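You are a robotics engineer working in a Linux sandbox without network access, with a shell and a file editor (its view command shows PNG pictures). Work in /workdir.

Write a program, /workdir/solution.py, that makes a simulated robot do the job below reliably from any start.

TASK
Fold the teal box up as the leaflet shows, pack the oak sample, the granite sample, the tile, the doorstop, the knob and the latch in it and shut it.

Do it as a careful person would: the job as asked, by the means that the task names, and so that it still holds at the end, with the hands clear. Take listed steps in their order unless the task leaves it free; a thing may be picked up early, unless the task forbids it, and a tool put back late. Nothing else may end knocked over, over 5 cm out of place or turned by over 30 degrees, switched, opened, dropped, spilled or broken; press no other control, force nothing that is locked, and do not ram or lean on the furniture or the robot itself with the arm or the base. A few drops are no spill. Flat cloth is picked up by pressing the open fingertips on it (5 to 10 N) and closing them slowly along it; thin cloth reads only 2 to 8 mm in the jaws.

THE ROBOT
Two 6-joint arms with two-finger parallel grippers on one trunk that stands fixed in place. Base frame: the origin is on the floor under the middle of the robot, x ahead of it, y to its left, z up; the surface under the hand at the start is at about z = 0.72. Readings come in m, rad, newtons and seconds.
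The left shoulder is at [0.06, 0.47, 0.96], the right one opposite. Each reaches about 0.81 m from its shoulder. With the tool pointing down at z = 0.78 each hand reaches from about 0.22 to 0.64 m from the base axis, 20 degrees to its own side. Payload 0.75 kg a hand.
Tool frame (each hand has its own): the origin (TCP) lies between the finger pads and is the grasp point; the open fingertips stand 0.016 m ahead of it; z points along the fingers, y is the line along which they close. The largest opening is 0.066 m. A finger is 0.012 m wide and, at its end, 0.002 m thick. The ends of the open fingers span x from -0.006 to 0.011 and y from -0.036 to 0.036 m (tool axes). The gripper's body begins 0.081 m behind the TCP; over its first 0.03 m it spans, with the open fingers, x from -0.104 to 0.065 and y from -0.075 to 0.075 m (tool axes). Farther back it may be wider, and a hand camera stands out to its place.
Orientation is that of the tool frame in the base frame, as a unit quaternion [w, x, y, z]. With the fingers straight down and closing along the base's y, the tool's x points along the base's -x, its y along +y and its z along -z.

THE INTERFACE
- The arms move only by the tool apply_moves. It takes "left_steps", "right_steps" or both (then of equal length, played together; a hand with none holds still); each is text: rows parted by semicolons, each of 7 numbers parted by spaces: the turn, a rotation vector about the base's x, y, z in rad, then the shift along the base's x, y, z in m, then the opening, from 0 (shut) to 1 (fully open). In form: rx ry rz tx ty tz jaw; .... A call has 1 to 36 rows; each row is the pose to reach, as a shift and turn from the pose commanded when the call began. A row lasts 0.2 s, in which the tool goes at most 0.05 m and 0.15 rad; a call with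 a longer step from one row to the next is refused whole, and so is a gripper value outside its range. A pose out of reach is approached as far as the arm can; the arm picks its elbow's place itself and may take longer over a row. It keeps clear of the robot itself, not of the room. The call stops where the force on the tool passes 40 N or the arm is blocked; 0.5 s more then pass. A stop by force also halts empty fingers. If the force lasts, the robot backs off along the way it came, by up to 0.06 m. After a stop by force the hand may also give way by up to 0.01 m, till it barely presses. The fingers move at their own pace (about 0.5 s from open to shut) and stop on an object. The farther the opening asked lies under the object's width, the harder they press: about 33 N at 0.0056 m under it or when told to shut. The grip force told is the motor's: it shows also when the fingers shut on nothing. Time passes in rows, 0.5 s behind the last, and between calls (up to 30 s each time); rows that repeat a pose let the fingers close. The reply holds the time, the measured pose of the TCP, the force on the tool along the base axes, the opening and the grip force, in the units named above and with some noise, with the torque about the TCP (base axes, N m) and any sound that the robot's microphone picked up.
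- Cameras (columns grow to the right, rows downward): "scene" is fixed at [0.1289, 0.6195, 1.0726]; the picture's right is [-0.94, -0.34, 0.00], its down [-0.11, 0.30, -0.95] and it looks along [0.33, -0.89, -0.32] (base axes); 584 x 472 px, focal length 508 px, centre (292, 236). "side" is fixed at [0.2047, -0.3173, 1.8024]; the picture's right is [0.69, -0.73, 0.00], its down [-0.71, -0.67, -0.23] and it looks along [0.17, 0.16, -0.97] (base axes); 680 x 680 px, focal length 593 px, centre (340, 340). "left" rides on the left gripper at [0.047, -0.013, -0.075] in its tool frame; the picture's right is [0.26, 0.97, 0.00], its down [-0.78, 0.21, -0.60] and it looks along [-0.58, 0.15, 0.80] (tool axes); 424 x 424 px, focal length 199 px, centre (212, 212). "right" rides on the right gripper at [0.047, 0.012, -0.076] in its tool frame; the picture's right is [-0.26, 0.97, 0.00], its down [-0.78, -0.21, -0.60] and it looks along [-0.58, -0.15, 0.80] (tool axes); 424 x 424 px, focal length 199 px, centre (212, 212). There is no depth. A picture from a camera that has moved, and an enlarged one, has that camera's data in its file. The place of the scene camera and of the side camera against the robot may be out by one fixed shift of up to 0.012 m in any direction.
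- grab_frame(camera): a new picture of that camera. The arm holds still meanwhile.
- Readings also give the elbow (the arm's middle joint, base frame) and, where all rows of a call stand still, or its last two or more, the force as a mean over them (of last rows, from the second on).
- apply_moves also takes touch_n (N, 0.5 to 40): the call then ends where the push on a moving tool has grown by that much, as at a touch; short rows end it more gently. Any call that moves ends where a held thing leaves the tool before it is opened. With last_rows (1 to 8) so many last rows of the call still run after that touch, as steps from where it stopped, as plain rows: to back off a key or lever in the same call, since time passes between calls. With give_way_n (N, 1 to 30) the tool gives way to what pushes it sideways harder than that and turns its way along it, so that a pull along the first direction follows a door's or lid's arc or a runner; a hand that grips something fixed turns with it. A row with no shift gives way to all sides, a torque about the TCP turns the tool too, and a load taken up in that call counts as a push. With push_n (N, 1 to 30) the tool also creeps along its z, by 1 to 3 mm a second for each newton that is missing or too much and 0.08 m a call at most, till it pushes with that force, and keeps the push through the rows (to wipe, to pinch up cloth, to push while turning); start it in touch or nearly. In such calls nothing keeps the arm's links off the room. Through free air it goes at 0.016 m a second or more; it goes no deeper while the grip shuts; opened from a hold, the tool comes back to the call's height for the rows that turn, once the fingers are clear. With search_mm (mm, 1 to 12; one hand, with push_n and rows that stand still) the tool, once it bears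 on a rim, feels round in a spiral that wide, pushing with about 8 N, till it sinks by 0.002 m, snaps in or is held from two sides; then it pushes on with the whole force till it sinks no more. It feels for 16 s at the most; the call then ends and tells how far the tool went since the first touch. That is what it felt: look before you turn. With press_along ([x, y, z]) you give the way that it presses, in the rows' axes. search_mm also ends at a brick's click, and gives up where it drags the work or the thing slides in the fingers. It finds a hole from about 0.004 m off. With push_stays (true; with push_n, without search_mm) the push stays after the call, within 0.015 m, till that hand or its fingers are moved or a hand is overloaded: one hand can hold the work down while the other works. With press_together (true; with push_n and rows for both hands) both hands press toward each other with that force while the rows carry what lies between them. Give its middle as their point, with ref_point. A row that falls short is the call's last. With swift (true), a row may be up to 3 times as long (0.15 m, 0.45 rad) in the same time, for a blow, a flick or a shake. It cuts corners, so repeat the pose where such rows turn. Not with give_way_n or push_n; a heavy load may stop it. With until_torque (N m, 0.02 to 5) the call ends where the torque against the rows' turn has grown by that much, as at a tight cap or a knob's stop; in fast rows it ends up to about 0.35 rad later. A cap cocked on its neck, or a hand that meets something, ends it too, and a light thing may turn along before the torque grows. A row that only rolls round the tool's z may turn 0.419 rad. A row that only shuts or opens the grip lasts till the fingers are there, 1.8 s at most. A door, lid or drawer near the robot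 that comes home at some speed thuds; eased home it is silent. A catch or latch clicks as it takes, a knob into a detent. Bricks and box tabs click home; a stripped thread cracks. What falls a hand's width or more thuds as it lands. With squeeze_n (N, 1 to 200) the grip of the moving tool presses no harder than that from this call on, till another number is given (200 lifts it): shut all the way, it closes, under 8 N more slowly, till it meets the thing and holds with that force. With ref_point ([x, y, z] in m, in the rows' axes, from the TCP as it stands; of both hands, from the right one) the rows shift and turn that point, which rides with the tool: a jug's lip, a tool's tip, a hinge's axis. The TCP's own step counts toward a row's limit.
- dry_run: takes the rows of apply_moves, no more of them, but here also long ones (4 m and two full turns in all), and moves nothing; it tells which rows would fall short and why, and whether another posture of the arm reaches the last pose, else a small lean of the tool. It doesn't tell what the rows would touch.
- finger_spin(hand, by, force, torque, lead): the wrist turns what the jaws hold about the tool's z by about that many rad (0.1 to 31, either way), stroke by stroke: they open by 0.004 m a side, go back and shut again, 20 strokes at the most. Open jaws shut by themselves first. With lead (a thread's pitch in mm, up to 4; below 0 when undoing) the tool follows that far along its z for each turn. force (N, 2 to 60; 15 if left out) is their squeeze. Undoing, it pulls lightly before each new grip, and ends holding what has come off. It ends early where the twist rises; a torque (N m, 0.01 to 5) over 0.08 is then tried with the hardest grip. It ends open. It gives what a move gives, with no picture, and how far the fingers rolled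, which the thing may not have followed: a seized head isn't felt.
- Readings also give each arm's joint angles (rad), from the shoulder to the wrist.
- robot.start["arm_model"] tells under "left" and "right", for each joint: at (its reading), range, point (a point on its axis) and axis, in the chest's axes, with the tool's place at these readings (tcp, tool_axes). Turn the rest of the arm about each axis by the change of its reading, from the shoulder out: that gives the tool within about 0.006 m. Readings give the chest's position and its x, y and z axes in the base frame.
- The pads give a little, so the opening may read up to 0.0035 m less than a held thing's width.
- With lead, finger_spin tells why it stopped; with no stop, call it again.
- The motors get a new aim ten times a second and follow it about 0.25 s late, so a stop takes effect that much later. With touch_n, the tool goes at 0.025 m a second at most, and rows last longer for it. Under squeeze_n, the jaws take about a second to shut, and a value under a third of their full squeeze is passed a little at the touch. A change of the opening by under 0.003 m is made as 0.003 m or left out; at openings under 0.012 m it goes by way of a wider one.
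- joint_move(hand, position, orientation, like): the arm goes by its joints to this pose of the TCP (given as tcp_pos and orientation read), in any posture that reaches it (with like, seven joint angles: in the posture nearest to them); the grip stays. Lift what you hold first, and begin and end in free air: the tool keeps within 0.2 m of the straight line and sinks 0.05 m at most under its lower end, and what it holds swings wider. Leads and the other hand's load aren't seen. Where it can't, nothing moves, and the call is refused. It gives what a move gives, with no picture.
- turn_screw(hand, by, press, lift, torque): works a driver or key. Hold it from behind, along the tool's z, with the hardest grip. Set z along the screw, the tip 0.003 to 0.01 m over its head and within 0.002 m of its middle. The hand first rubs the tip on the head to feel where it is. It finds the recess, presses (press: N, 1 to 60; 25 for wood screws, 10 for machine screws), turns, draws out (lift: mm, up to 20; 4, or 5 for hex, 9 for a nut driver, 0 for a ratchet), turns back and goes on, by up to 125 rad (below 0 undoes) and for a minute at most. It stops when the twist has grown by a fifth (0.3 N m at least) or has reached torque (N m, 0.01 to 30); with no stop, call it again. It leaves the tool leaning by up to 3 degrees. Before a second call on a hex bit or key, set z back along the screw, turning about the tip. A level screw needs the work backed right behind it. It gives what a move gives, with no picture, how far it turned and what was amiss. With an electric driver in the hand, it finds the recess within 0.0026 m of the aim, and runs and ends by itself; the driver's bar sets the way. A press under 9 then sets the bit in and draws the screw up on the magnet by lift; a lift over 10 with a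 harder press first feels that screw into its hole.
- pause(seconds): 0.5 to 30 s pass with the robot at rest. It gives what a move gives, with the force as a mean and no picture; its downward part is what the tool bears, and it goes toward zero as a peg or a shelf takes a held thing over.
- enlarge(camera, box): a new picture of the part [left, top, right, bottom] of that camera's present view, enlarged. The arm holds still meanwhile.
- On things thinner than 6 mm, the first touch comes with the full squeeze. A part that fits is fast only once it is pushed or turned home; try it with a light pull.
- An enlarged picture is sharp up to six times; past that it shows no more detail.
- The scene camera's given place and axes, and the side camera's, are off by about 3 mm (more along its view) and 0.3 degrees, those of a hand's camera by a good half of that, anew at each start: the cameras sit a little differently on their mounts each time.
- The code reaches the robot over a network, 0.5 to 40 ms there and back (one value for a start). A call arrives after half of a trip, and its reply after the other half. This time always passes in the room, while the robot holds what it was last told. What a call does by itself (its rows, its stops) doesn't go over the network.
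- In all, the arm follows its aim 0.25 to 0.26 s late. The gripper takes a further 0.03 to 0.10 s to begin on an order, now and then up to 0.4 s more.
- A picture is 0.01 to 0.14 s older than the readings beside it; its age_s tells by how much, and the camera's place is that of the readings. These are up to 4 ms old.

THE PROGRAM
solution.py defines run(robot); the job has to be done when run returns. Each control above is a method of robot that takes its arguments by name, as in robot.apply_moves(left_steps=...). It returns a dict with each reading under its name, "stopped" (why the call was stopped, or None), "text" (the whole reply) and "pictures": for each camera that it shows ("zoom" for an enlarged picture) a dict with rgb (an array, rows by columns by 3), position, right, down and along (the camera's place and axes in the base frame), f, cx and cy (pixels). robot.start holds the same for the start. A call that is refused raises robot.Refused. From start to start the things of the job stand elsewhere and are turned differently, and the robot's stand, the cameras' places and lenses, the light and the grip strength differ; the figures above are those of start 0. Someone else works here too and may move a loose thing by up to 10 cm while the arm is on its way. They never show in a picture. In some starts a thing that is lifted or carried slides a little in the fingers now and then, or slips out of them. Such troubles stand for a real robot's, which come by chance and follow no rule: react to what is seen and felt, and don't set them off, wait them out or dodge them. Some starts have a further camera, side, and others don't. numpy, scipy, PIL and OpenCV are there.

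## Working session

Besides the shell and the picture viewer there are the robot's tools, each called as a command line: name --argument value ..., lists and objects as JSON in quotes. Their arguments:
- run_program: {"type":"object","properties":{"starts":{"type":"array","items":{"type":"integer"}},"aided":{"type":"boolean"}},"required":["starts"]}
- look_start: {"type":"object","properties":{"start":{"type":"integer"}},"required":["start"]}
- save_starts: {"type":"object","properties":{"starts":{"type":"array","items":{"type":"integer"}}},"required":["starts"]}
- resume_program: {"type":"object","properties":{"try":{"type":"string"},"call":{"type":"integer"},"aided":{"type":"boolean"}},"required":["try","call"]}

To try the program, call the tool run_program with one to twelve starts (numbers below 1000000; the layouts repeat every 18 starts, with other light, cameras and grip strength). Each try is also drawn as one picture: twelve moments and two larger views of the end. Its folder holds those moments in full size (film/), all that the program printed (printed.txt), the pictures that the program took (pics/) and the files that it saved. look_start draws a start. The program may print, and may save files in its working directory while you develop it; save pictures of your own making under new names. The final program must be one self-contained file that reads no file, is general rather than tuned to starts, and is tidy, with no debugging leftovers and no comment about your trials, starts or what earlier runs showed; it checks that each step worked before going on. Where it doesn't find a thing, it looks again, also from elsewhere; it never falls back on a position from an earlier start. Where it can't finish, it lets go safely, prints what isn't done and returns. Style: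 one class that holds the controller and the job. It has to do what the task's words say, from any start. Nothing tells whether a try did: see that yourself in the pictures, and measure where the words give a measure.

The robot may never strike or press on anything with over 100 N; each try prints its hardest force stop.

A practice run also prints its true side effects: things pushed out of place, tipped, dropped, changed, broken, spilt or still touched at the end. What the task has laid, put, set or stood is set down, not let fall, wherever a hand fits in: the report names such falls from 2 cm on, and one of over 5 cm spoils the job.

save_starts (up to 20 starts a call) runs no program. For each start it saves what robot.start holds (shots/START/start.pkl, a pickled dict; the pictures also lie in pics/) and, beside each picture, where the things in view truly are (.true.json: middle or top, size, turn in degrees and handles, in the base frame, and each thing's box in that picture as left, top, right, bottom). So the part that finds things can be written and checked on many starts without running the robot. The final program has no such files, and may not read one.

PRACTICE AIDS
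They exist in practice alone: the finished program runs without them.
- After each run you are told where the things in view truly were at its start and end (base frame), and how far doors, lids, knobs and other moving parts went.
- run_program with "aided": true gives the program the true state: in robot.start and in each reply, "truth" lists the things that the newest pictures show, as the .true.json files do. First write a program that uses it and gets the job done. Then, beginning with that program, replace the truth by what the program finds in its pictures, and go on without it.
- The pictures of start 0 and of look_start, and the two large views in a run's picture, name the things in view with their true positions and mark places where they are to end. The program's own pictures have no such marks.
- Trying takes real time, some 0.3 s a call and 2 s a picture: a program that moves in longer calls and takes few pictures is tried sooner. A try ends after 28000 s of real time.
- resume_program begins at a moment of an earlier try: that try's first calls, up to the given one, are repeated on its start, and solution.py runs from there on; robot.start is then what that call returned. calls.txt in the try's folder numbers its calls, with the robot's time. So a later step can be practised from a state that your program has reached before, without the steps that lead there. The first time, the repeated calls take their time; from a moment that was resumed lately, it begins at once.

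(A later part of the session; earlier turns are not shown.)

resume_program --try "099_start150" --call 417 --aided true

```text
start 150: the program ran to its end; ended at 1372 s after 331 calls; force stops 0; side effects: sb stop was dropped, not set down; sb latch was dropped, not set down; doorstop was let fall 8 cm into its place; latch was let fall 9 cm into its place; picture: runs/107_start150/film.png
truly, at the start (base frame, m): teal box middle [0.447, -0.156, 0.721], turned -170.0 degrees; oak sample middle [0.268, 0.173, 0.729], turned -67.0 degrees; teal box inside top [0.447, -0.158, 0.723], turned -170.0 degrees; granite sample middle [0.565, 0.218, 0.729], turned -100.0 degrees; tile middle [0.437, 0.289, 0.729], turned 39.0 degrees; doorstop middle [0.36, 0.123, 0.731], turned -65.0 degrees; knob middle [0.588, 0.107, 0.731], turned -72.0 degrees; latch middle [0.464, 0.148, 0.73], turned 172.0 degrees; teal box right front ear middle [0.306, -0.051, 0.721], turned to -0.0 degrees (shut 90.0, open 0.0); teal box front wall middle [0.425, -0.032, 0.721], turned to -0.0 degrees (shut 90.0, open 0.0); teal box wall top middle [0.421, -0.004, 0.721], turned to -0.0 degrees (shut 90.0, open 0.0); teal box right side middle [0.327, -0.177, 0.721], turned to 0.0 degrees (shut 90.0, open 0.0); teal box inner wall middle [0.416, 0.023, 0.721], turned to 0.0 degrees (shut 90.0, open 0.0); teal box left front ear middle [0.544, -0.01, 0.721], turned to -0.0 degrees (shut 90.0, open 0.0); teal box left side middle [0.566, -0.136, 0.721], turned to 0.0 degrees (shut 90.0, open 0.0); teal box right back ear middle [0.349, -0.301, 0.721], turned to 0.0 degrees (shut 90.0, open 0.0)
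truly, at the end (base frame, m): teal box middle [0.352, -0.044, 0.721], turned -173.0 degrees; oak sample middle [0.268, 0.173, 0.729], turned -67.0 degrees; teal box inside top [0.352, -0.045, 0.723], turned -173.0 degrees; granite sample middle [0.396, 0.012, 0.732], turned -83.0 degrees; tile middle [0.297, -0.002, 0.732], turned 97.0 degrees; doorstop middle [0.473, -0.144, 0.74], turned 102.0 degrees; knob middle [0.409, -0.047, 0.734], turned -43.0 degrees; latch middle [0.336, -0.054, 0.733], turned 115.0 degrees; teal box lid flap middle [0.397, -0.387, 0.816], turned to 0.0 degrees (shut 90.0, open 0.0); teal box right lid wing middle [0.273, -0.296, 0.776], turned to 0.3 degrees (shut 90.0, open 0.0); teal box lid middle [0.383, -0.279, 0.775], turned to -1.9 degrees (shut 90.0, open 0.0); teal box left lid wing middle [0.494, -0.268, 0.776], turned to 0.4 degrees (shut 90.0, open 0.0); teal box right back ear middle [0.296, -0.15, 0.746], turned to 89.7 degrees (shut 90.0, open 0.0); teal box back wall middle [0.368, -0.167, 0.731], turned to 22.7 degrees (shut 90.0, open 0.0); teal box left back ear middle [0.434, -0.132, 0.746], turned to 89.8 degrees (shut 90.0, open 0.0)
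truly, parts that move: teal box right front ear turns from 90 (shut) to 0 (open) degrees: -0 at the start, -0 to 89.6 on the way, 89.6 at the end; teal box front wall turns from 90 (shut) to 0 (open) degrees: -0 at the start, -0 to 89.4 on the way, 89.4 at the end; teal box wall top turns from 90 (shut) to 0 (open) degrees: -0 at the start, -0 to 89.5 on the way, 89.5 at the end; teal box right side turns from 90 (shut) to 0 (open) degrees: 0 at the start, 0 to 89.2 on the way, 89.1 at the end; teal box inner wall turns from 90 (shut) to 0 (open) degrees: 0 at the start, 0 to 89.8 on the way, 89.7 at the end; teal box left front ear turns from 90 (shut) to 0 (open) degrees: -0 at the start, -0 to 89.6 on the way, 89.6 at the end; teal box left side turns from 90 (shut) to 0 (open) degrees: 0 at the start, 0 to 89.2 on the way, 89.2 at the end; teal box right back ear turns from 90 (shut) to 0 (open) degrees: 0 at the start, 0 to 89.7 on the way, 89.7 at the end
461 #0 gran at -4 35 12 tilt 0/180 0.95 err -9 -3 -1
560 #1 latc at -55 -17 13 tilt 9/0 0.74 err -9 -2 0
623 #2 door at 20 -2 14 tilt 14/180 0.92 err 1 0 7
664 #3 door at 108 -114 20 tilt 9/116 0.09 err -178 152 -5
664 #4 door at 108 -114 20 tilt 8/116 0.16 err -178 147 -4
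664 Not done (not to be seen: doorstop): the box is not shut; not packed: oak sample, doorstop.
664 END calls 748 t 1372 cpu 38 {'gran': '50 50 12', 'tile': '-49 48 12', 'knob': '56 -10 14', 'latc': '-17 -8 13'} front 89 back 23 lid -2 tuck 0 w+ 0 w- 0
```

```bash
cd /workdir/dev; ls; ls ../runs | tail -5; cat ../runs/107_start150/steps.txt | tail -60; wc -l ../runs/107_start150/full.txt
```

```text
c.py
cal.py
cal2.py
cal3.py
dry
dry2
dv.py
ends.py
fake.py
final_a.py
final_b.py
final_c.py
final_d.py
fl
g.py
i.py
j.py
keep_d
l.py
last
lay.py
layouts.pkl
mk
mont.py
o.py
old
p.py
r.py
s.py
show.py
st.py
sub.py
sv.py
t1.py
t10.py
t11.py
t12.py
t13.py
t14.py
t15.py
t16.py
t17.py
t18.py
t19.py
t2.py
t20.py
t21.py
t22.py
t23.py
t3.py
t30.py
t4.py
t40.py
t41.py
t5.py
t6.py
t7.py
t8.py
t9.py
v.py
w.py
ws.py
x_drop.py
x_probe.py
x_rim.py
x_slip.py
x_swing.py
x_truth.py
103_start170
104_start162
105_start147
106_start150
107_start150
417 pack  tile:l[-1 0 1] LIFT tile o66 lean0 sc44 w41.3 | 
439 pack  knob:l[-1 -3] LIFT knob o56 lean30 sc34 w31.0 | 
pack did not work: drop
#0 gran at -4 35 12 tilt 0/180 0.95 err -9 -3 -1
461 pack  w2.9 >[340 -40 8] (481 err[-1 2 -0] rim 81/89 inner 98/90 a[0.99 0.99]) gran:l[-2 2 0] LIFT gran o66 lean0 sc44 w41.3 w0.0 (502 err[-2 2 -0] rim 81/90 inner 98/90 a[0.98 0.98]) things door[-3 1] latc[-1 6 1] gran[0 3 1] oak [-2 0 1] knob[1 2] tile[-1 1 2] | 
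519 pack  gran:l[-5 -2 1] LIFT gran o66 lean0 sc37 w59.5 | 
539 pack  gran:l[2 1 0] LIFT gran o66 lean0 sc39 w41.3 | 
pack did not work: drop
#1 latc at -55 -17 13 tilt 9/0 0.74 err -9 -2 0
560 pack  latc:l[0 -1 1] LIFT latc o50 lean0 sc37 w19.2 w0.0 (584 err[-1 3 1] rim 81/90 inner 98/90 a[0.98 0.98]) things latc[1 0 1] door[-3 2] oak [-2 0 -0] knob[0 2] tile[-2 0 1] gran[1 4 -0] | 
603 pack  latc:r[2 -1 1] LIFT latc o50 lean0 sc34 w19.2 | 
pack did not work: drop
#2 door at 20 -2 14 tilt 14/180 0.92 err 1 0 7
623 pack  door:l[-4 -3] LIFT door o66 lean30 sc34 w41.8 w0.0 (647 err[-1 2 1] rim 81/90 inner 98/90 a[0.99 0.99]) things oak [-2 0 1] door[0 3] knob[1 2] tile[-2 0 1] latc[-1 2 0] gran[0 5 -6] | 
pack did not work: drop
#3 door at 108 -114 20 tilt 9/116 0.09 err -178 152 -5
#4 door at 108 -114 20 tilt 8/116 0.16 err -178 147 -4
664 pack  LIFT door* o66 lean14 sc30 w42.7 w0.0 (687 err[-1 2 1] rim 81/90 inner 98/90 a[0.98 0.98]) things door[-17 50] oak [-2 0 1] knob[-1 2] tile[-1 -1 1] latc[0 1 1] gran[0 0 1] | 
Not done (not to be seen: doorstop): the box is not shut; not packed: oak sample, doorstop.
END calls 748 t 1372 cpu 38 {'gran': '50 50 12', 'tile': '-49 48 12', 'knob': '56 -10 14', 'latc': '-17 -8 13'} front 89 back 23 lid -2 tuck 0 w+ 0 w- 0
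117 ../runs/107_start150/full.txt
```

```bash
cd /workdir/dev; cat p.py; cat x_drop.py
```

```text
    # ------------------------------------------------------------ packing
    def thing_places(self):
        """Places of all the things, packed or not, in the base frame."""
        return {**self.things, **{name: self.from_box(spot) for name, spot in self.packed.items()}}

    def from_box(self, spots):
        spots = np.asarray(spots, float)
        return np.concatenate([apply(self.box, spots * (1, 1, 0))[..., :2], spots[..., 2:] + self.place[2]], -1)

    def to_box(self, place):
        return vec(*apply(inverse(self.box), vec(*place[:2], TABLE))[:2], place[2] - self.place[2])

    def note_place(self, name, place):
        """Keep a thing's place: in the box's frame if it lies packed, else in the base frame."""
        for record in (self.things, self.packed, self.tilts):
            record.pop(name, None)
        if self.locked and stowed(name, self.to_box(place)) and name not in self.unset:
            self.packed[name] = self.to_box(place)
        else:
            self.things[name] = place

    def lying(self, place):
        """Frame of a thing that lies on the table, or on the tray's floor."""
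        return on_table(place) @ shift(z=CARD * self.in_tray(place))

    def resting(self, name):
        return self.lying(self.thing_places()[name]) @ self.tilts.get(name, BASE)

    def obstacles(self, but):
        """Points along the edges of the box and round the tops of the other things."""
        rim = rim_points(self.bends, 6)
        walls = rim[(rim[:, 2] > 20) & (rim[:, 2] < 60)]
        points = [apply(self.box, np.r_[rim, walls * (1, 1, 0.65), walls * (1, 1, 0.3)])]
        for name, place in self.thing_places().items():
            if name != but:
                kind = KINDS[name]
                points += [apply(on_table(place), along_outline(kind.outline * size, 6, kind.height)) for size in (1, 0.4)]
        return np.concatenate(points)

    @staticmethod
    def hover(grips):
        """From where the hand's camera has in view what is to be gripped."""
        frames = grips @ shift(z=-HOVER / 2)
        frames[..., 2, 3] = grips[..., 2, 3] + HOVER
        return frames

    def usable(self, hand, grips, width, points):
        """Margins of grips that are come to from above."""
        rooms = self.room(hand, np.stack([shift(z=HOVER) @ grips, self.hover(grips), grips], 1), ROLLS[:1])
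        rooms[grips[:, 2, 3] - np.abs(grips[:, 2, 1]) * width / 2 < TABLE] = -np.inf
        for i in np.flatnonzero(rooms > 0):
            rooms[i] = min(rooms[i], 2 * hand_gap(grips[i], width, points) + 6)
        return rooms

    def plan_move(self, name, goals, costs=0.0):
        """The best hand and grip to take a thing to one of these places, where it has to lie free."""
        kind, points = KINDS[name], self.obstacles(name)
        local = np.abs(apply(inverse(on_table(goals)), points)[..., :2])
        apart = np.linalg.norm(local, axis=-1) - kind.radius if kind.round else (local - kind.outline.max(0)).max(-1)
        costs = costs - np.minimum(apart.min(1), 12)
        free = [i for i in np.argsort(costs, kind='stable') if apart[i].min() > 3][:300]
        if not free:
            return None
        goals, costs = goals[free], costs[free]
        best, plan = -np.inf, None
        tight = self.in_tray(self.things[name]) or self.attempt > 4  # by its ends, a block barely goes between the fingers
        faces = [self.tilts[name] @ flip @ shift(z=up) for flip in (BASE, shift(z=kind.height) @ turn('x', 180))
                 for up in (-1, 4)] if name in self.tilts else [BASE]
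        for hand, roll, (about, width, skews), narrow in itertools.product(
                HANDS, ROLLS, kind.grips[:4 if tight else 2], range(1 + (name in self.unset))):
            grips = [shift(kind.hold, 0, 7.5 + lean / 20 if kind.domed else 11.5) @ turn('z', about) @ shift(-depth)
                     @ turn('y', lean) @ DOWN @ shift(z=6) @ roll for lean, depth in zip(LEANS, DEPTHS)]
            askew = np.concatenate([face @ shift(kind.hold) @ turn('z', skews) @ shift(-kind.hold) for face in faces])
            starts, opening = self.lying(self.things[name]) @ askew, min(width + 13 if narrow else max(width + 24, 50), OPEN)
            takes = np.array([self.usable(hand, starts @ grip, opening, points) for grip in grips])
            takes = np.where(takes > 4, np.minimum(takes, 16), -np.inf) - LEANS[:, None] / 3 \
                - (not kind.round) * np.tile(np.abs(skews), len(faces)) / 2 - 14 * (about % 180 > 0) - 7 * narrow \
                - 15 * np.abs((starts @ grips[0])[:, 2, 1])
            if takes.max() + 16 - costs.min() <= best:
                continue
            puts = np.array([self.usable(hand, on_table(goals) @ shift(z=CARD) @ grip, width + 6, points) for grip in grips])
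            puts = np.where(puts > 4, np.minimum(puts, 16), -np.inf) - costs
            tilts = np.abs(LEANS[:, None] - LEANS)
            scores = takes.max(1)[:, None] + puts.max(1) - np.where(tilts > 20, np.inf, tilts / 2)
            if scores.max() > best:
                best, (i, j) = scores.max(), np.unravel_index(scores.argmax(), scores.shape)
                k = takes[i].argmax()
                plan = SimpleNamespace(name=name, hand=hand, width=width, opening=opening, take=askew[k] @ grips[i],
                                       put=grips[j], goal=goals[puts[j].argmax()], score=best, means=self.lift_over)
        return plan

    def plan_packing(self, name):
        """A move to one of the thing's own slots; for the last thing, or where that keeps failing, to any free spot."""
        slots, yaws = KINDS[name].slots, range(0, 360, 30) if KINDS[name].round else (90, -90)
        plan = self.plan_move(name, self.from_box([(x, y, yaw) for x, y in slots for yaw in yaws]))
        if plan is None and (self.attempt > 2 or len(self.things) == 1):
            spots = grid_of(range(-65, 66, 5), range(-85, 66, 5), (0, 90, 180, -90))
            spots = spots[stowed(name, spots)]
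            plan = self.plan_move(name, self.from_box(spots), cKDTree(slots).query(spots[:, :2])[0] / 3)
        return plan

    def plan_fetch(self, name, route=None):
        """A move to a free spot of the table, clear of a route of the box, where the left hand can take the thing upright."""
        spots = grid_of(range(280, 561, 40), range(80, 401, 40), range(0, 360, 45))
        far = np.linalg.norm(spots[:, :2] - SHOULDER['left'][:2], axis=1)
        good = (within(self.table, spots) > 45) & (far < 540) & (self.clearance(on_table(spots)[:, :3, 3]) > 80)
        good &= self.gaps_to(self.place[None] if route is None else route, spots[:, :2]).min(0) > KINDS[name].radius + 25
        costs = far / 50 - np.minimum(within(self.table, spots), 140) / 10
        return self.plan_move(name, spots[good], costs[good]) if good.any() else None

    def plan_drag(self, name):
        """A way to draw a thing along by its top, to where it lies freer or nearer to a hand."""
        kind, place, points = KINDS[name], self.things[name], self.obstacles(name)
        hand = min(HANDS, key=lambda hand: np.linalg.norm(place[:2] - SHOULDER[hand][:2]))
        lengths = np.arange(0, 141, 10)[:, None]
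        ways = place + lengths[..., None] * turn('z', np.arange(0, 360, 15))[:, :3, 0]
        gaps = np.minimum.reduce([cKDTree(points[points[:, 2] < TABLE + 35, :2]).query(ways[..., :2])[0],
                                  within(self.table, ways), self.clearance(on_table(ways)[..., :3, 3])]) - kind.radius
        far = np.maximum(np.linalg.norm(ways[..., :2] - SHOULDER[hand][:2], axis=-1) - 530, 0)
        clear = np.minimum.accumulate(gaps) > min(gaps[0, 0], 4) - 1
        merits = np.where(clear, np.minimum(gaps, 35) - far / 3 - lengths / 12, -np.inf)
        normal, top = self.resting(name)[:3, 2], kind.height
        if name in self.tilts:
            skin = apply(self.tilts[name], BODIES[name].skin)
            top = skin[np.argsort(np.hypot(skin[:, 0] - kind.hold, skin[:, 1]))[:14], 2].max() - 4
        if abs(normal[2]) < 0.5:  # one that stands on its edge is drawn over sideways
            merits = np.where(lengths == 30, gaps + 2 * np.abs((ways - place) @ normal), -np.inf)
        goal = ways.reshape(-1, 3)[merits.argmax()]
        headings, leans = grid_of(range(0, 360, 15), LEANS).T
        tips = np.concatenate([shift(kind.hold, 0, top) @ turn('z', headings) @ turn('y', leans) @ DOWN @ turn('z', roll)
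                               for roll in (90, -90)])
        rooms = np.minimum(*(self.usable(hand, on_table(end) @ tips, 0, points) for end in (place, goal)))
        scores = np.where(rooms > 4, np.minimum(rooms, 16) - np.tile(leans, 2) / 3, -np.inf)
        if kind.round and name not in self.unset or merits.max() < merits[0, 0] + 3 or np.isinf(scores.max()):
            return None
        return SimpleNamespace(name=name, hand=hand, take=tips[scores.argmax()], goal=goal, score=scores.max(), means=self.drag)

    def clear_way(self, route):
        """Set aside the things that lie on a route of the box."""
        for name in sorted(self.things, key=lambda name: -self.things[name][1]):
            for _ in range(3):
                in_way = self.gaps_to(route, self.things[name][None, :2]).min() < KINDS[name].radius + 9
                if plan := in_way and self.plan_fetch(name, route):
                    self.move_thing(plan)

    def move_thing(self, plan):
        """Look at a thing from just over it and bring it to the plan's goal; if it lies elsewhere now, it needs another plan."""
        hand, planned = plan.hand, self.things[plan.name]
        self.park(HANDS[hand == 'left'])
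        take = self.lying(planned) @ plan.take
        self.approach(hand, [self.hover(take), take], OPEN, BASE, ROLLS[:1])
        self.handling = True
        place = planned if plan.name in self.tilts else self.spot(hand, plan.name)
        take = self.lying(place) @ plan.take
        if np.abs((place - planned) * (1, 1, 0.7)).max() < 12 and self.room(hand, take[None], ROLLS[:1]) > 0:
            plan.means(plan, take)
        self.handling = False

    def drag(self, plan, take):
        hand, put = plan.hand, self.lying(plan.goal) @ plan.take
        self.jaws(hand, 0)
        self.move(hand, shift(z=12) @ take, settle=True, frame=BASE)
        self.move(hand, take, step=6, push=6, frame=BASE)
        self.move(hand, put, step=8, frame=BASE)
        self.things[plan.name] = plan.goal
        self.move(hand, shift(z=40) @ put, step=15, push=0, frame=BASE)
        if plan.name in self.unset or plan.name in self.tilts:
            self.survey()
            self.look_for_things()

    def lift_over(self, plan, take):
        name, hand, arm = plan.name, plan.hand, self.arms[plan.hand]
        up, put = shift(z=HOVER), self.lying(plan.goal) @ plan.put
        arm.jaw = plan.opening
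        self.move(hand, shift(z=30) @ take, settle=True, frame=BASE)
        if KINDS[name].domed:  # only its foot can be held, with the fingertips on the table
            self.move(hand, shift(z=7) @ take, step=15, settle=True, frame=BASE)
            self.move(hand, take, push=4, frame=BASE)
        else:
            self.move(hand, take, step=15, settle=True, frame=BASE)
        self.grip(hand, 12, plan.width + 8, squeeze=KINDS[name].squeeze)
        self.unset.add(name)
        try:
            self.move(hand, up @ take, step=7, push=0, frame=BASE)
            self.carry(hand, put)
            if self.in_tray(plan.goal):
                self.check_box(hand, KINDS[name].radius)
            self.move(hand, shift(z=25) @ put, step=15, settle=True, frame=BASE)
            self.move(hand, put, step=8, push=3, frame=BASE)
            if arm.width < 10:
                raise Slip('the %s has slipped out' % name)
        except Slip:
            if self.jaws(hand, 0, KINDS[name].squeeze) > 10:
                self.put_back(hand, take)
            else:
                self.note_place(name, vec(*self.hand(hand)[:2, 3], 0))
            raise
        self.jaws(hand, arm.width + 9)
        self.unset.remove(name)
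        self.note_place(name, plan.goal)
        self.move(hand, up @ put, step=20, push=0, frame=BASE)

    def carry(self, hand, grip):
        """Carry a thing just high enough to pass the walls, however it swings."""
        self.approach(hand, [shift(z=HOVER) @ grip, grip], 0, BASE, ROLLS[:1], height=92)

    def put_back(self, hand, take):
        self.carry(hand, take)
        self.move(hand, take, step=12, push=3, frame=BASE)

    def pack(self):
        """Pack one thing, first one that has fallen into the tray; else bring the tray or a thing to where it can be."""
        def best(planner):
            return max(filter(None, map(planner, fallen or self.things)), key=lambda plan: plan.score, default=None)

        fallen = [name for name, place in self.things.items() if name in self.unset and self.in_tray(place)]
        if fallen and self.attempt > 7:
            print('The %s cannot be taken up from where it fell.' % fallen[0])
            self.unset.remove(fallen[0])
            return self.note_place(fallen[0], self.things[fallen[0]])
        slots = [facing(shift(x, y, CARD) @ turn('z', 90), 70, 8) @ turn('z', 90) for x in (-48, 48) for y in (-54, 50)]
        plan = best(self.plan_packing)
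        if plan is None or plan.score < 32:
            self.make_room([('left', [shift(z=HOVER) @ slot, slot]) for slot in slots], clearing=plan is None)
            plan = best(self.plan_packing) or best(self.plan_fetch) or best(self.plan_drag)
        if plan is None:  # the box may stand in the way
            self.make_room([], clearing=False, berth=70.0 + 40 * (self.attempt % 4))
            plan = best(self.plan_packing) or best(self.plan_fetch) or best(self.plan_drag)
        if plan is None:
            raise Slip('no hand can take the ' + ' or the '.join(self.things))
        self.move_thing(plan)
DUMP=[]; DONE=collections.Counter(); ff0=find_fallen; ME=[]
def find_fallen(views,n,panels,others,around):
    s=ME[0]; sc,F=ff0(views,n,panels,others,around); t=s.tt[n]; p=s.tthing(n); c=apply(F,vec(0,0,KINDS[n].height/2))-1e3*vec(*t['centre']); c[:2]-=(s.place-s.tplace())[:2]
    DUMP.append(dict(name=n,views=[{k:(x.astype('float16') if k=='image' else x) for k,x in v.__dict__.items() if k in('image','shows','camera','f','centre','fingers')} for v in views],state=s.state(),others=others,at=around,tt={k:dict(v) for k,v in s.tt.items()},tplace=s.tplace()))
    pickle.dump(DUMP,open('drops.pkl','wb'))
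    print('#%d'%(len(DUMP)-1),n[:4],'at',S(apply(inverse(on_table(s.tplace())),1e3*vec(*t['centre']))),'tilt %.0f/%.0f'%(np.degrees(np.arccos(F[2,2])),t['tilt']),'%.2f err'%sc,S(c)); return sc,F
def carry(s,hand,grip):
    ME[:]=[s]
    if not s.in_tray(grip[:3,3]) or DONE[s.name]>=(0,0,1,1,2,2)[len(s.packed)]: return BoxPacker.carry(s,hand,grip)
    DONE[s.name]+=1; arm=s.arms[hand]; s.tries['pack',(),len(s.packed)]=1
    for _ in range(20):
        d=apply(s.box,vec(DICE.uniform(-85,100),DICE.uniform(-70,110),0))-grip[:3,3]
        g=shift(d[0],d[1],DICE.uniform(88,105))@grip@turn('x',DICE.uniform(-8,8))@turn('y',DICE.uniform(-8,8))@turn('z',DICE.uniform(-35,35))
        if s.room(hand,g[None],ROLLS[:1])>0: break
    s.approach(hand,[g],0,BASE,ROLLS[:1],height=92); arm.jaw=OPEN; s.send(hand,[arm.command]); raise Slip('drop')
def lift_over(s,plan,take):
    s.name=plan.name; s.line+=' LIFT %s%s o%.0f lean%.0f sc%.0f'%(plan.name[:4],'*'*(plan.name in s.tilts),plan.opening,np.degrees(np.arccos(-take[2,2])),plan.score); BoxPacker.lift_over(s,plan,take)
def drag(s,plan,take):
    print('drag',plan.name[:4],S(s.to_box(s.things[plan.name])[:2]),'>',S(s.to_box(plan.goal)[:2])); BoxPacker.drag(s,plan,take)
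Dev.carry=carry; Dev.lift_over=lift_over; Dev.drag=drag; print0=print
def print(*a): (step if a[0].endswith(': drop') else print0)(*a)
```

```bash
cd /workdir/dev; cat l.py; cat i.py
```

```text
    # ------------------------------------------------------------ looking
    def state(self):
        return np.r_[self.place, [self.bends[name] for name in NAMES], self.arms['left'].errors, self.arms['right'].errors]

    def adopt(self, state):
        self.place, self.bends = state[PLACE], dict(zip(NAMES, np.clip(state[BENDS], -10, 102)))
        if self.bends['front'] > 75:  # the front wall stays upright only when it is rolled in
            self.bends.update(LOCKED, **{'front ear+': 90.0, 'front ear-': 90.0})

    def view(self, hand, part=None):
        """A picture by a hand's camera, or an enlarged one of a part of its view."""
        reply = self.robot.grab_frame(camera=hand) if part is None else self.robot.enlarge(camera=hand, box=part)
        view = make_view(self.read(reply)['pictures'][hand if part is None else 'zoom'], hand, self.arms[hand].q)
        set_camera(view, self.arms[hand].errors)
        return view

    def close_up(self, hand):
        """An enlarged picture of the part of a hand's view that holds the box."""
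        arm = self.arms[hand]
        lens = SimpleNamespace(hand=hand, q=arm.q, **arm.lens)
        set_camera(lens, arm.errors)
        pixels = project(lens, apply(self.box, rim_points(self.bends)))
        size = min(arm.fingers.shape)
        half = np.clip(np.ptp(pixels, axis=0).max() / 2 + 25, 40, size / 2)
        middle = np.clip((pixels.min(0) + pixels.max(0)) / 2, half, size - half)
        return self.view(hand, [int(value) for value in (*middle - half, *middle + half)])

    def point_at(self, hand, tips, target, across, rolls=ROLLS):
        """Hold an open hand at `tips`, pointing at a target; its jaws lie along the heading `across`."""
        along = (target - tips) / np.linalg.norm(target - tips)
        side = np.cross(turn('z', across)[:3, 0], along)
        side /= np.linalg.norm(side)
        frame = shift(*tips)
        frame[:3, :3] = np.c_[side, np.cross(along, side), along]
        if self.room(hand, frame[None], rolls) < 3:
            return False
        distance, angle = gap(self.hand(hand), frame @ self.arms[hand].roll)
        if distance > 30 or angle > 6 or self.arms[hand].width < OPEN - 2:
            self.approach(hand, [frame], OPEN, BASE, rolls)
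        return True

    def watch(self, aside=0.0):
        """Hold the left hand well away on its own side, looking at the box."""
        target = apply(self.box, vec(0, -220 if self.locked else -80, 20))
        for x, rolls in ((340 + aside, ROLLS[1:]), (380, ROLLS[1:]), (420, ROLLS)):
            if self.point_at('left', vec(x, max(self.place[1] + 430, 180), TABLE + 310), target, 0, rolls):
                return
        self.park('left')

    def overlook(self, hand, target, aside=0.0):
        """Hold a hand high over a point of the table, or as near there as it gets."""
        out = target[:2] + (aside - 30, 0) - SHOULDER[hand][:2]
        across = self.place[2] + (105 if hand == 'right' else 75)  # the cameras sit 15 degrees askew
        for reach in (460, 420, 380, 340):
            tips = SHOULDER[hand][:2] + out * min(1, reach / np.linalg.norm(out))
            if self.point_at(hand, vec(max(tips[0], 270), tips[1], TABLE + 330), vec(*target[:2], TABLE), across):
                return

    def survey(self, expected=None):
        """Look at the box with both hands, from elsewhere too if need be; the bends named may have changed so."""
        loose = expected or {}
        for aside, enough in ((0, 0.85), (90, 0.83), (-60, 0.76)):
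            for hand in HANDS:
                self.rise(hand, max(self.height(), self.height(**loose)) + 45)
            self.watch(aside)
            self.overlook('right', apply(self.box, vec(0, -50, 0)), aside)
            found = make_out([self.view('right'), self.view('left') if aside else self.close_up('left')], self.state(), loose)
            if found.agreement > enough:
                return self.adopt(found.state)
        raise Stuck('the box is not to be made out')

    def place_from(self, hand):
        """The box's place as one hand sees it from afar."""
        return match([self.close_up(hand)], self.state(), ('lid',), (24, 24, 6)).state[PLACE]

    def check_box(self, hand, held=0.0):
        """The state as one hand sees it from just over the work, past a thing of radius `held` that it holds."""
        view, guess, tips = self.view(hand), self.state(), self.hand(hand)[:3, 3]
        size = 1.3 * held * view.f / np.linalg.norm(tips - view.camera[:3, 3])
        cv2.circle(view.shows, project(view, tips).astype(int), int(size), 0, -1)
        spread = spreads((1.5, 1.5, 0.4), [name != 'floor' for name in NAMES], np.zeros(12))
        state = fit([view], guess, guess, spread, (8, 5, 3, 2, 2))[0]
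        (fine, _), (rough, count) = (agreement([view], state_frames(state), slack) for slack in (3, 15))
        if max(fine, rough) < (0.65 if count > 15 else 0.25):
            self.doubt(hand, 'box')
        return state

    def doubt(self, hand, name):
        """Call for a new look at everything; where that has led the hand back to the same view, the view is a poor one."""
        tips = self.hand(hand)[:3, 3]
        if all(np.linalg.norm(tips - spot) > 12 for spot in self.doubts):
            self.doubts.append(tips)
            raise Slip('the %s is not where it was' % name)

    def glance(self, hand):
        self.adopt(self.check_box(hand))

    def spot(self, hand, name):
        """Find a thing again in one hand's view; its turn is given nearest to the one known."""
        def seek():
            view = prepare(self.view(hand), self.arms[hand].fingers)
            return find_things([view], [name], self.table, known[:2] - 62, known[:2] + 62)

        known, near = self.things[name], self.aim(hand)
        found, farther = seek(), shift(z=25) @ near @ shift(-25, 0, -35)
        if not found and self.room(hand, farther[None], ROLLS[:1]) > 0:  # a finger may hide a part of it
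            self.move(hand, farther, frame=BASE)
            found = seek()
            self.move(hand, near, frame=BASE)
        if not found:
            self.doubt(hand, name)
        place, kind = found.get(name, known), KINDS[name]
        while abs(place[2] - known[2]) > 90:
            place[:2] += 2 * kind.hold * turn('z', place[2])[:2, 0]
            place[2] -= np.copysign(180, place[2] - known[2])
        if kind.round:
            place[2] = known[2]
        self.things[name] = place
        return place

    def views_round(self, place):
        """Slanting views of a place on the table, from as many sides as the hands get to."""
        target, views = vec(*place[:2], TABLE + 20), {}
        for hand, headings in (('left', (180, 120, 60, 0)), ('right', (0, -60, -120, 180))):
            self.park(HANDS[hand == 'left'])
            for heading, out in itertools.product(headings, (120, 50)):
                tips = target + apply(turn('z', heading), vec(out, 0, 165))
                if heading not in views and self.point_at(hand, tips, target, heading + 90):
                    views[heading] = prepare(self.view(hand), self.arms[hand].fingers)
        return list(views.values())

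    def calibrate(self, hand):
        """Learn an arm's errors from pictures of the flat blank, taken in many postures."""
        arm, views = self.arms[hand], []
        side = 1 if hand == 'left' else -1
        outline = apply(self.box, rim_points(self.bends))
        for i, (x, y, height, lean_x, lean_y) in enumerate(CALIBRATION_SPOTS):
            tips = vec(x, side * y, TABLE + height)
            ahead = tips + height * vec(lean_x, -side * lean_y, -1)
            target = outline[np.linalg.norm(outline - ahead, axis=1).argmin()].copy()
            target[2] = min(target[2], tips[2] - 0.7 * np.linalg.norm((target - tips)[:2]))
            if self.point_at(hand, tips, target, 90 * (i % 2), ROLLS[i // 2 % 2:][:1]) \
                    or self.point_at(hand, tips, target, 90 * (i % 2)):
                views.append(self.view(hand))
        grey = usual_grey(views)
        arm.lens, arm.fingers = dict(mount=views[0].mount, f=views[0].f, centre=views[0].centre), finger_mask(grey)
        return [prepare(view, arm.fingers) for view in views], mount_shift(views[0], grey)

    def get_ready(self):
        """Find the blank, learn the arms' errors on it, and find the leaflet, the table and the things."""
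        self.park('left')
        self.find_blank()
        prior = np.r_[self.place, np.zeros(len(self.state()) - 3)]
        spread, views = spreads((50, 50, 20), 0, UNKNOWN_ARM), []
        for hand in ('right', 'left'):
            more, (mount, misfit) = self.calibrate(hand)
            self.park(hand)
            if misfit < 0.7 and np.abs(mount).max() < 12:
                prior[ERRORS[hand]][6:9], spread[ERRORS[hand]][6:9] = mount, 0.6
            views += more
            state, offsets = fit(views, self.state(), prior, spread, (40, 30, 20, 12, 8, 5, 3, 2, 2))
            self.place = state[PLACE]
            for name, arm in self.arms.items():
                arm.errors = state[ERRORS[name]]
                arm.offset = arm.errors[:6]
            if agreement(more, state_frames(state))[0] < 0.85:
                raise Stuck('the %s hand does not make out the blank' % hand)
        self.leaflet = on_table(find_leaflet([view for view in views if view.hand == 'right'])[0])
        self.look_for_things(views)

    def find_blank(self):
        for y in (-250, -50, -450):
            self.point_at('right', vec(340, min(y, -150), TABLE + 340), vec(400, y, TABLE), 90)
            view = self.view('right')
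            self.place = search_place([view], self.bends, vec(400, y + 50, 0), (200, 300, 80), (25, 25, 8))
            state = fit([view], self.state(), self.state(), spreads((100, 100, 30), 0, UNKNOWN_ARM), (25, 15, 8, 5, 3))[0]
            share, count = agreement([view], state_frames(state))
            if share > 0.85 and count > 80:
                self.place, self.arms['right'].errors = state[PLACE], state[ERRORS['right']]
                return
        raise Stuck('the blank is not to be seen')

    def look_for_things(self, earlier=()):
        """Look the tray and the table over, and again from elsewhere, till every thing has been found."""
        x, y, _ = self.place
        views, tray = [], [(('right', x - 40, y), ('right', x + 60, y))] * int(self.locked)
        for spots in (*tray, *SEARCH_SPOTS):
            for hand, *target in spots:
                self.park(HANDS[hand == 'left'])
                self.overlook(hand, vec(*target))
                views.append(prepare(self.view(hand), self.arms[hand].fingers))
            if earlier:
                self.table = table_map([*earlier, *views])
            found = find_things([*earlier, *views], LOOKS, self.table, vec(150, min(y - 130, -450)), vec(800, 520))
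            if len(found) == len(KINDS):
                break
        for name, place in found.items():
            self.note_place(name, place)
        missing = [name for name in KINDS if name not in self.thing_places()]
        for name, place in self.things.items():
            crowded = np.linalg.norm(self.obstacles(name)[:, :2] - place[:2], axis=1).min() < KINDS[name].radius
            if name not in found or name in self.unset and (crowded or self.in_tray(place)):
                if not self.look_round(name, name in found):
                    missing.append(name)
        if missing:
            raise Stuck('not to be seen: ' + ', '.join(missing))

    def look_round(self, name, seems_flat):
        """Find out from all sides how a thing lies near its last known place; tells whether it is there."""
        others = {other: self.resting(other) for other in self.thing_places() if other != name}
        known, centre, views = self.things[name], vec(0, 0, KINDS[name].height / 2), []
        middle = apply(self.lying(known), centre)
        for _ in range(2):
            around = middle
            views += self.views_round(around)
            score, frame = find_fallen(views, name, state_frames(self.state()), others, around)
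            middle = apply(frame, centre)
            if np.linalg.norm(middle - around) < 75:
                break
        x, y, z = middle - apply(self.lying(known), centre)
        if score < 0.28 or seems_flat and np.hypot(x, y) < 14 and z < 5:
            return seems_flat
        self.things[name] = vec(*middle[:2], np.degrees(np.arctan2(frame[1, 0], frame[0, 0])))
        self.tilts[name] = inverse(self.lying(self.things[name])) @ frame
        return True


# ---------------------------------------------------------------- seeing the things and the leaflet
GREY, RED, YELLOW, RUDDY, WHITE, EDGY = range(6)
MAP_STEP = 1.5


def colours(view):
    """How grey, red, yellow, ruddy, white and edgy each pixel is, judged against the wood of the table."""
    logs = np.log(view.image + 8)
    wood = np.median(logs[view.shows < 0], axis=0) if (view.shows < 0).sum() > 2000 else np.log((200, 162, 120))
    red, green, blue = np.moveaxis(logs - wood, -1, 0)
    u, v = red - green, green - blue
    grey = np.clip((-1.5 * u - 2.2 * v - 0.35) / 0.3, 0, 1) * (u > -0.5)
    slope = np.linalg.norm(np.gradient(logs, axis=(0, 1)), axis=0).max(2)
    yellow = (v - 1.45 * u - 0.2) / 0.25 * (v > 0)
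    filled = cv2.morphologyEx(yellow, cv2.MORPH_CLOSE, cv2.getStructuringElement(cv2.MORPH_ELLIPSE, (21, 21)))
    yellow = np.where(green > 0.1, filled, yellow)  # brass is white where it gleams
    layers = [grey, (u - 0.75 * v - 0.15) / 0.2, yellow, (u - 0.6 * v - 0.01) / 0.06,
              grey * np.clip((green + 0.25) / 0.2, 0, 1)]
    return [(np.clip(layer, 0, 1) * (view.shows <= 0)).astype(np.float32) for layer in layers] \
        + [np.clip(slope / 0.06, 0, 1).astype(np.float32)]


def patch(layer, weight, length, width, middle=(0, 0), round_=False, margin=9.0):
    """Points that should have a colour, and points round them that should not: x, y, layer, weight."""
    points = grid_of(*(np.arange(-60, 61, 3.0),) * 2)
    beyond = np.linalg.norm(points, axis=1) - length / 2 if round_ else (np.abs(points) - (length / 2, width / 2)).max(1)
    parts = ((points[beyond < -0.5], weight), (points[(beyond > 0.5) & (beyond < margin)], -weight))
    return np.concatenate([np.c_[part + middle, np.tile((layer, share / len(part)), (len(part), 1))] for part, share in parts])


def contour(weight, outline):
    points = along_outline(outline, 3, EDGY)
    return np.c_[points, np.full(len(points), weight / len(points))]


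# What each thing looks like from above, and at which height that is best seen. A good match scores about one.
LABEL = (26, 10, (11.5, -13))
LOOKS = {'tile': (14, np.r_[patch(RED, 1.2, 60, 42), patch(RED, -0.1, *LABEL, margin=4)]),
         'granite sample': (9, patch(GREY, 1, 60, 42)),
         'doorstop': (9, patch(GREY, 1.1, 44, 44, round_=True)),
         'latch': (9, np.r_[patch(GREY, 0.9, 54, 18, (-7, 0)), patch(YELLOW, 0.35, 8, 44, (23, 0))]),
         'knob': (14, patch(YELLOW, 1.35, 32, 32, round_=True)),
         'oak sample': (18, np.r_[patch(WHITE, 0.5, *LABEL, margin=6), patch(RUDDY, 0.4, 60, 42), patch(RED, -0.8, 60, 42),
                                  contour(0.35, oblong(60, 42))])}
LIKE_ENOUGH = 0.6


def colour_map(views, low, high, height):
    """The views' colours on a level over the table; what is grey and runs out of a view is left out of it."""
    cells = np.stack(np.meshgrid(*(np.arange(a, b, MAP_STEP) for a, b in zip(low, high)), TABLE + height), -1)[:, :, 0]
    total, weights = np.zeros((6, *cells.shape[:2]), np.float32), np.full(cells.shape[:2], 1e-9, np.float32)
    for view in views:
        pixels = project(view, cells)
        layers = np.array([pick(layer, pixels) for layer in view.colours])
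        known = pick(view.known, pixels)
        down = view.camera[:3, 3] - cells
        known *= (down[..., 2] / np.linalg.norm(down, axis=-1)) ** 6
        total += layers * known
        weights += known
    return total / np.maximum(weights, 0.05)


def prepare(view, fingers):
    view.colours, view.fingers = colours(view), fingers
    other = (view.colours[GREY] + view.colours[YELLOW] > 0.5) | fingers
    other = cv2.morphologyEx(other.astype(np.uint8), cv2.MORPH_OPEN, np.ones((3, 3)))
    labels = cv2.connectedComponents(np.pad(other, 1, constant_values=1))[1][1:-1, 1:-1]
    view.known = cv2.erode((labels != 1).astype(np.float32), np.ones((5, 5)), borderValue=0)
    return view


def likeness(layers, low, look, places):
    scores = np.zeros(len(places))
    for layer in np.unique(look[:, 2]).astype(int):
        part = look[look[:, 2] == layer]
        for rows in np.array_split(np.arange(len(places)), len(places) // 4000 + 1):
            points = apply(on_table(places[rows]), part[:, :3] * (1, 1, 0))
            scores[rows] += pick(layers[layer], (points[..., :2] - low) / MAP_STEP) @ part[:, 3]
    return scores


def best_match(name, layers, low, others, table):
    """Likeness and place of what looks most like a thing, beside the others that have been found."""
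    look = LOOKS[name][1]
    marks = cv2.blur(layers[int(look[0, 2])], (7, 7))[::4, ::4]
    seeds = np.argwhere(marks > 0.45)[:, ::-1] * 4 * MAP_STEP + low
    seeds = seeds[within(table, seeds) > -15]
    for other, place in others.items():
        local = apply(inverse(on_table(place)), np.insert(seeds, 2, 0, 1))[:, :2]
        seeds = seeds[np.abs(local / KINDS[other].outline.max(0)).max(1) > 1]
    if len(seeds) == 0:
        return 0.0, vec(0, 0, 0)
    turns = [0] if KINDS[name].round else range(0, 360, 15)
    middle = look[(look[:, 2] == look[0, 2]) & (look[:, 3] > 0)][:, :2].mean(0)
    places = np.concatenate([np.c_[seeds - turn('z', yaw)[:2, :2] @ middle, [yaw] * len(seeds)] for yaw in turns])
    for step in (2.0, 0.7):
        place = places[likeness(layers, low, look, places).argmax()]
        places = place + step * grid_of(range(-4, 5), range(-4, 5), range(-8, 9, 2) if len(turns) > 1 else [0])
    scores = likeness(layers, low, look, places)
    return scores.max(), places[scores > scores.max() - 0.01].mean(0)


def find_things(views, names, table, low, high):
    """Places of those of these things that are seen within a part of the table; the best matches are taken first."""
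    maps = {height: colour_map(views, low, high, height) for height in {LOOKS[name][0] for name in names}}
    found = {}
    for _ in names:
        matches = {name: best_match(name, maps[LOOKS[name][0]], low, found, table) for name in names if name not in found}
        name = max(matches, key=lambda name: matches[name][0])
        if matches[name][0] < LIKE_ENOUGH:
            break
        found[name] = matches[name][1]
    return found


def body(layer, outline, *levels, count=240):
    """A convex body of one colour, whose outline has these sizes at these heights, and points spread over its skin."""
    corners = np.concatenate([np.insert(outline * size, 2, height, 1) for size, height in levels])
    hull = ConvexHull(corners)
    a, b, c = triangles = corners[hull.simplices.T]
    faces = np.searchsorted(np.cumsum(np.linalg.norm(np.cross(b - a, c - a), axis=1)) / 2,
                            (np.arange(count) + 0.5) / count * hull.area)
    skin = np.einsum('nk,knj->nj', np.random.default_rng(0).dirichlet((1, 1, 1), count), triangles[:, faces])
    return SimpleNamespace(layer=layer, corners=corners, skin=skin, normals=hull.equations[faces, :3],
                           middle=(corners.min(0) + corners.max(0)) / 2)


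BODIES = {**{name: body(layer, oblong(61, 43), (1, 0), (1, 20))
             for name, layer in (('oak sample', RUDDY), ('granite sample', GREY), ('tile', RED))},
          'doorstop': body(GREY, disc(45), (1, 0), (1, 12), (0.8, 19), (0.4, 23)),
          'knob': body(YELLOW, disc(31), (0.4, -1), (0.85, 5), (1, 13), (0.85, 21), (0.4, 27)),
          'latch': body(GREY, oblong(58, 23, -4), ((1, 0.42), 0), (1, 7), (1, 16), ((1, 0.42), 23))}


def weigh_pixels(view, name, panels, others):
    """Note how much each pixel speaks for a thing that lies somewhere before the box, the table and the other things."""
    layer, pixels = BODIES[name].layer, np.argwhere(np.ones(view.shows.shape))[:, ::-1]
    depth = pierce(panels, view.camera[:3, 3], sight(view, pixels)).min(0).reshape(view.shows.shape)
    view.depth = np.minimum(depth, 9999).astype(np.float32)
    own, hidden = cv2.morphologyEx(view.colours[layer], cv2.MORPH_OPEN, np.ones((3, 3))), view.fingers.astype(np.uint8)
    for other, frame in others.items():
        outline = cv2.convexHull(project(view, apply(frame, BODIES[other].corners)).round().astype(np.int32))
        for thickness in (cv2.FILLED, 6):
            cv2.drawContours(hidden, [outline], 0, 1, thickness)
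            if layer in (RUDDY, BODIES[other].layer):
                cv2.drawContours(own, [outline], 0, 0, thickness)
    before_box = cv2.dilate(view.depth, np.ones((7, 7))) < 9999
    tint = np.log((view.image[..., 1] + 5) / (view.image[..., 0] + 5))
    card = tint > 0.7 * np.median(np.r_[tint[view.shows > 0], 0.7])  # metal mirrors the card, but paler
    cases = view.fingers, card, (view.known < 1) & ~before_box, own > 0.5, hidden > 0, before_box
    view.weights = np.select(cases, (0, -1, -0.1, 1, 0, 0.6), -0.15 if layer == RUDDY else -0.7).astype(np.float32)


def find_fallen(views, name, panels, others, around):
    """Likeness and frame of a thing near a place, where it may lie any way up, on the others or against the box."""
    def likenesses(frames):
        points, total = apply(frames, shape.skin - shape.middle), 0
        for view in views:
            eyes = apply(inverse(frames), view.camera[:3, 3])
            pixels, depths = project(view, points), (points - view.camera[:3, 3]) @ view.camera[:3, 2]
            shown = np.maximum(eyes @ shape.normals.T, 0) / np.linalg.norm(eyes, axis=1, keepdims=True)
            total += 4 * (shown * pick(view.weights, pixels) * (depths < pick(view.depth, pixels) + 5)).mean(1) / len(views)
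        lowest_point = points[..., 2].min(1) - TABLE - CARD / 2
        return total - np.maximum(-lowest_point / 40, lowest_point / 300) - 0.05 * np.sqrt(np.abs(1 - frames[:, 2, 2]))

    shape, chance = BODIES[name], np.random.default_rng(0)
    for view in views:
        weigh_pixels(view, name, panels, others)
    cells = vec(*around[:2], TABLE) + grid_of(range(-160, 161, 8), range(-160, 161, 8), range(10, 65, 9))
    votes = sum(pick(cv2.blur(view.weights, (15, 15)), project(view, cells[None]))[0] for view in views)
    best = np.array([shift(*cell) for cell in cells[np.argsort(-votes)[:60]]])
    for size in (2, 0.7, 0.5, 0.35, 0.25, 0.15, 0.1, 0.05):
        frames = np.repeat(best, 40, 0)
        frames[:, :3, 3] += chance.normal(0, 8 * min(size, 0.5), (len(frames), 3))
        frames[:, :3, :3] @= Rotation.from_rotvec(chance.normal(0, size, (len(frames), 3))).as_matrix()
        frames = np.r_[best, frames]
        scores = likenesses(frames)
        best = frames[np.argsort(-scores)[:60]]
    return scores.max(), best[0] @ shift(*-shape.middle)


def find_leaflet(views):
    """Frame of the middle of the leaflet's foot, and how well the pictures bear it out."""
    sheet = grid_of(range(8, 130, 30), range(-195, 196, 26))
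    beside = np.r_[grid_of([-10, -25], range(-195, 196, 13)), grid_of([8, 38, 68], [-245, -235, -225, 225, 235, 245])]
    points = np.r_[sheet, beside]
    points = np.c_[points, np.maximum(points[:, 0], 0) / 0.73]
    weights = np.r_[np.ones(len(sheet)), -np.ones(len(beside))] / len(sheet)
    places = grid_of(range(450, 800, 15), range(-500, 400, 25), range(-30, 31, 6))
    for step in (1.0, 0.3, None):
        scores = 0
        for view in views:
            merit = view.colours[WHITE] - 0.5 * (view.shows < 0)
            scores = scores + pick(merit, project(view, apply(on_table(places), points))) @ weights
        place = places[scores.argmax()]
        if step:
            places = place + step * grid_of(range(-15, 16, 5), range(-32, 33, 8), range(-6, 7, 2))
    return place, scores.max()


# Which hand looks at which point of the table, in one round of a search after the other.
SEARCH_SPOTS = ((('left', 300, 150), ('left', 450, 150), ('left', 600, 150)),
                (('left', 370, 280), ('left', 530, 280), ('right', 300, -120), ('right', 450, -120), ('right', 600, -120)),
                (('left', 230, 100), ('left', 370, 20), ('left', 530, 20), ('left', 680, 200), ('right', 520, -330)))
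TABLE_CORNER, TABLE_STEP = vec(0, -1000), 5


def table_map(views):
    """For each spot of the table's level, how far it lies within the table's edge."""
    cells = np.stack(np.meshgrid(np.arange(0, 1000, TABLE_STEP), np.arange(-1000, 700, TABLE_STEP), TABLE), -1)[:, :, 0]
    votes = 0
    for view in views:
        top = np.where(view.fingers, 0, np.where((view.shows != 0) & (view.colours[YELLOW] < 0.3), 1, -1.5))
        down = view.camera[:3, 3] - cells
        votes = votes + pick(top.astype(np.float32), project(view, cells)) * (down[..., 2] / np.linalg.norm(down, axis=-1)) ** 2
    mask = cv2.morphologyEx((votes > 0.15).astype(np.uint8), cv2.MORPH_OPEN, np.ones((9, 9)))
    parts = cv2.findContours(mask, cv2.RETR_EXTERNAL, cv2.CHAIN_APPROX_SIMPLE)[0]
    outline = np.concatenate([part for part in parts if cv2.contourArea(part) > 0.2 * max(map(cv2.contourArea, parts))])
    mask = cv2.fillConvexPoly(np.zeros_like(mask), cv2.convexHull(outline), 1)
    return TABLE_STEP * (cv2.distanceTransform(mask, cv2.DIST_L2, 5) - cv2.distanceTransform(1 - mask, cv2.DIST_L2, 5))


def within(table, points):
    cells = np.clip((points[..., :2] - TABLE_CORNER) / TABLE_STEP, 0, vec(*table.shape[::-1]) - 1).astype(int)
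    return table[cells[..., 1], cells[..., 0]]
```

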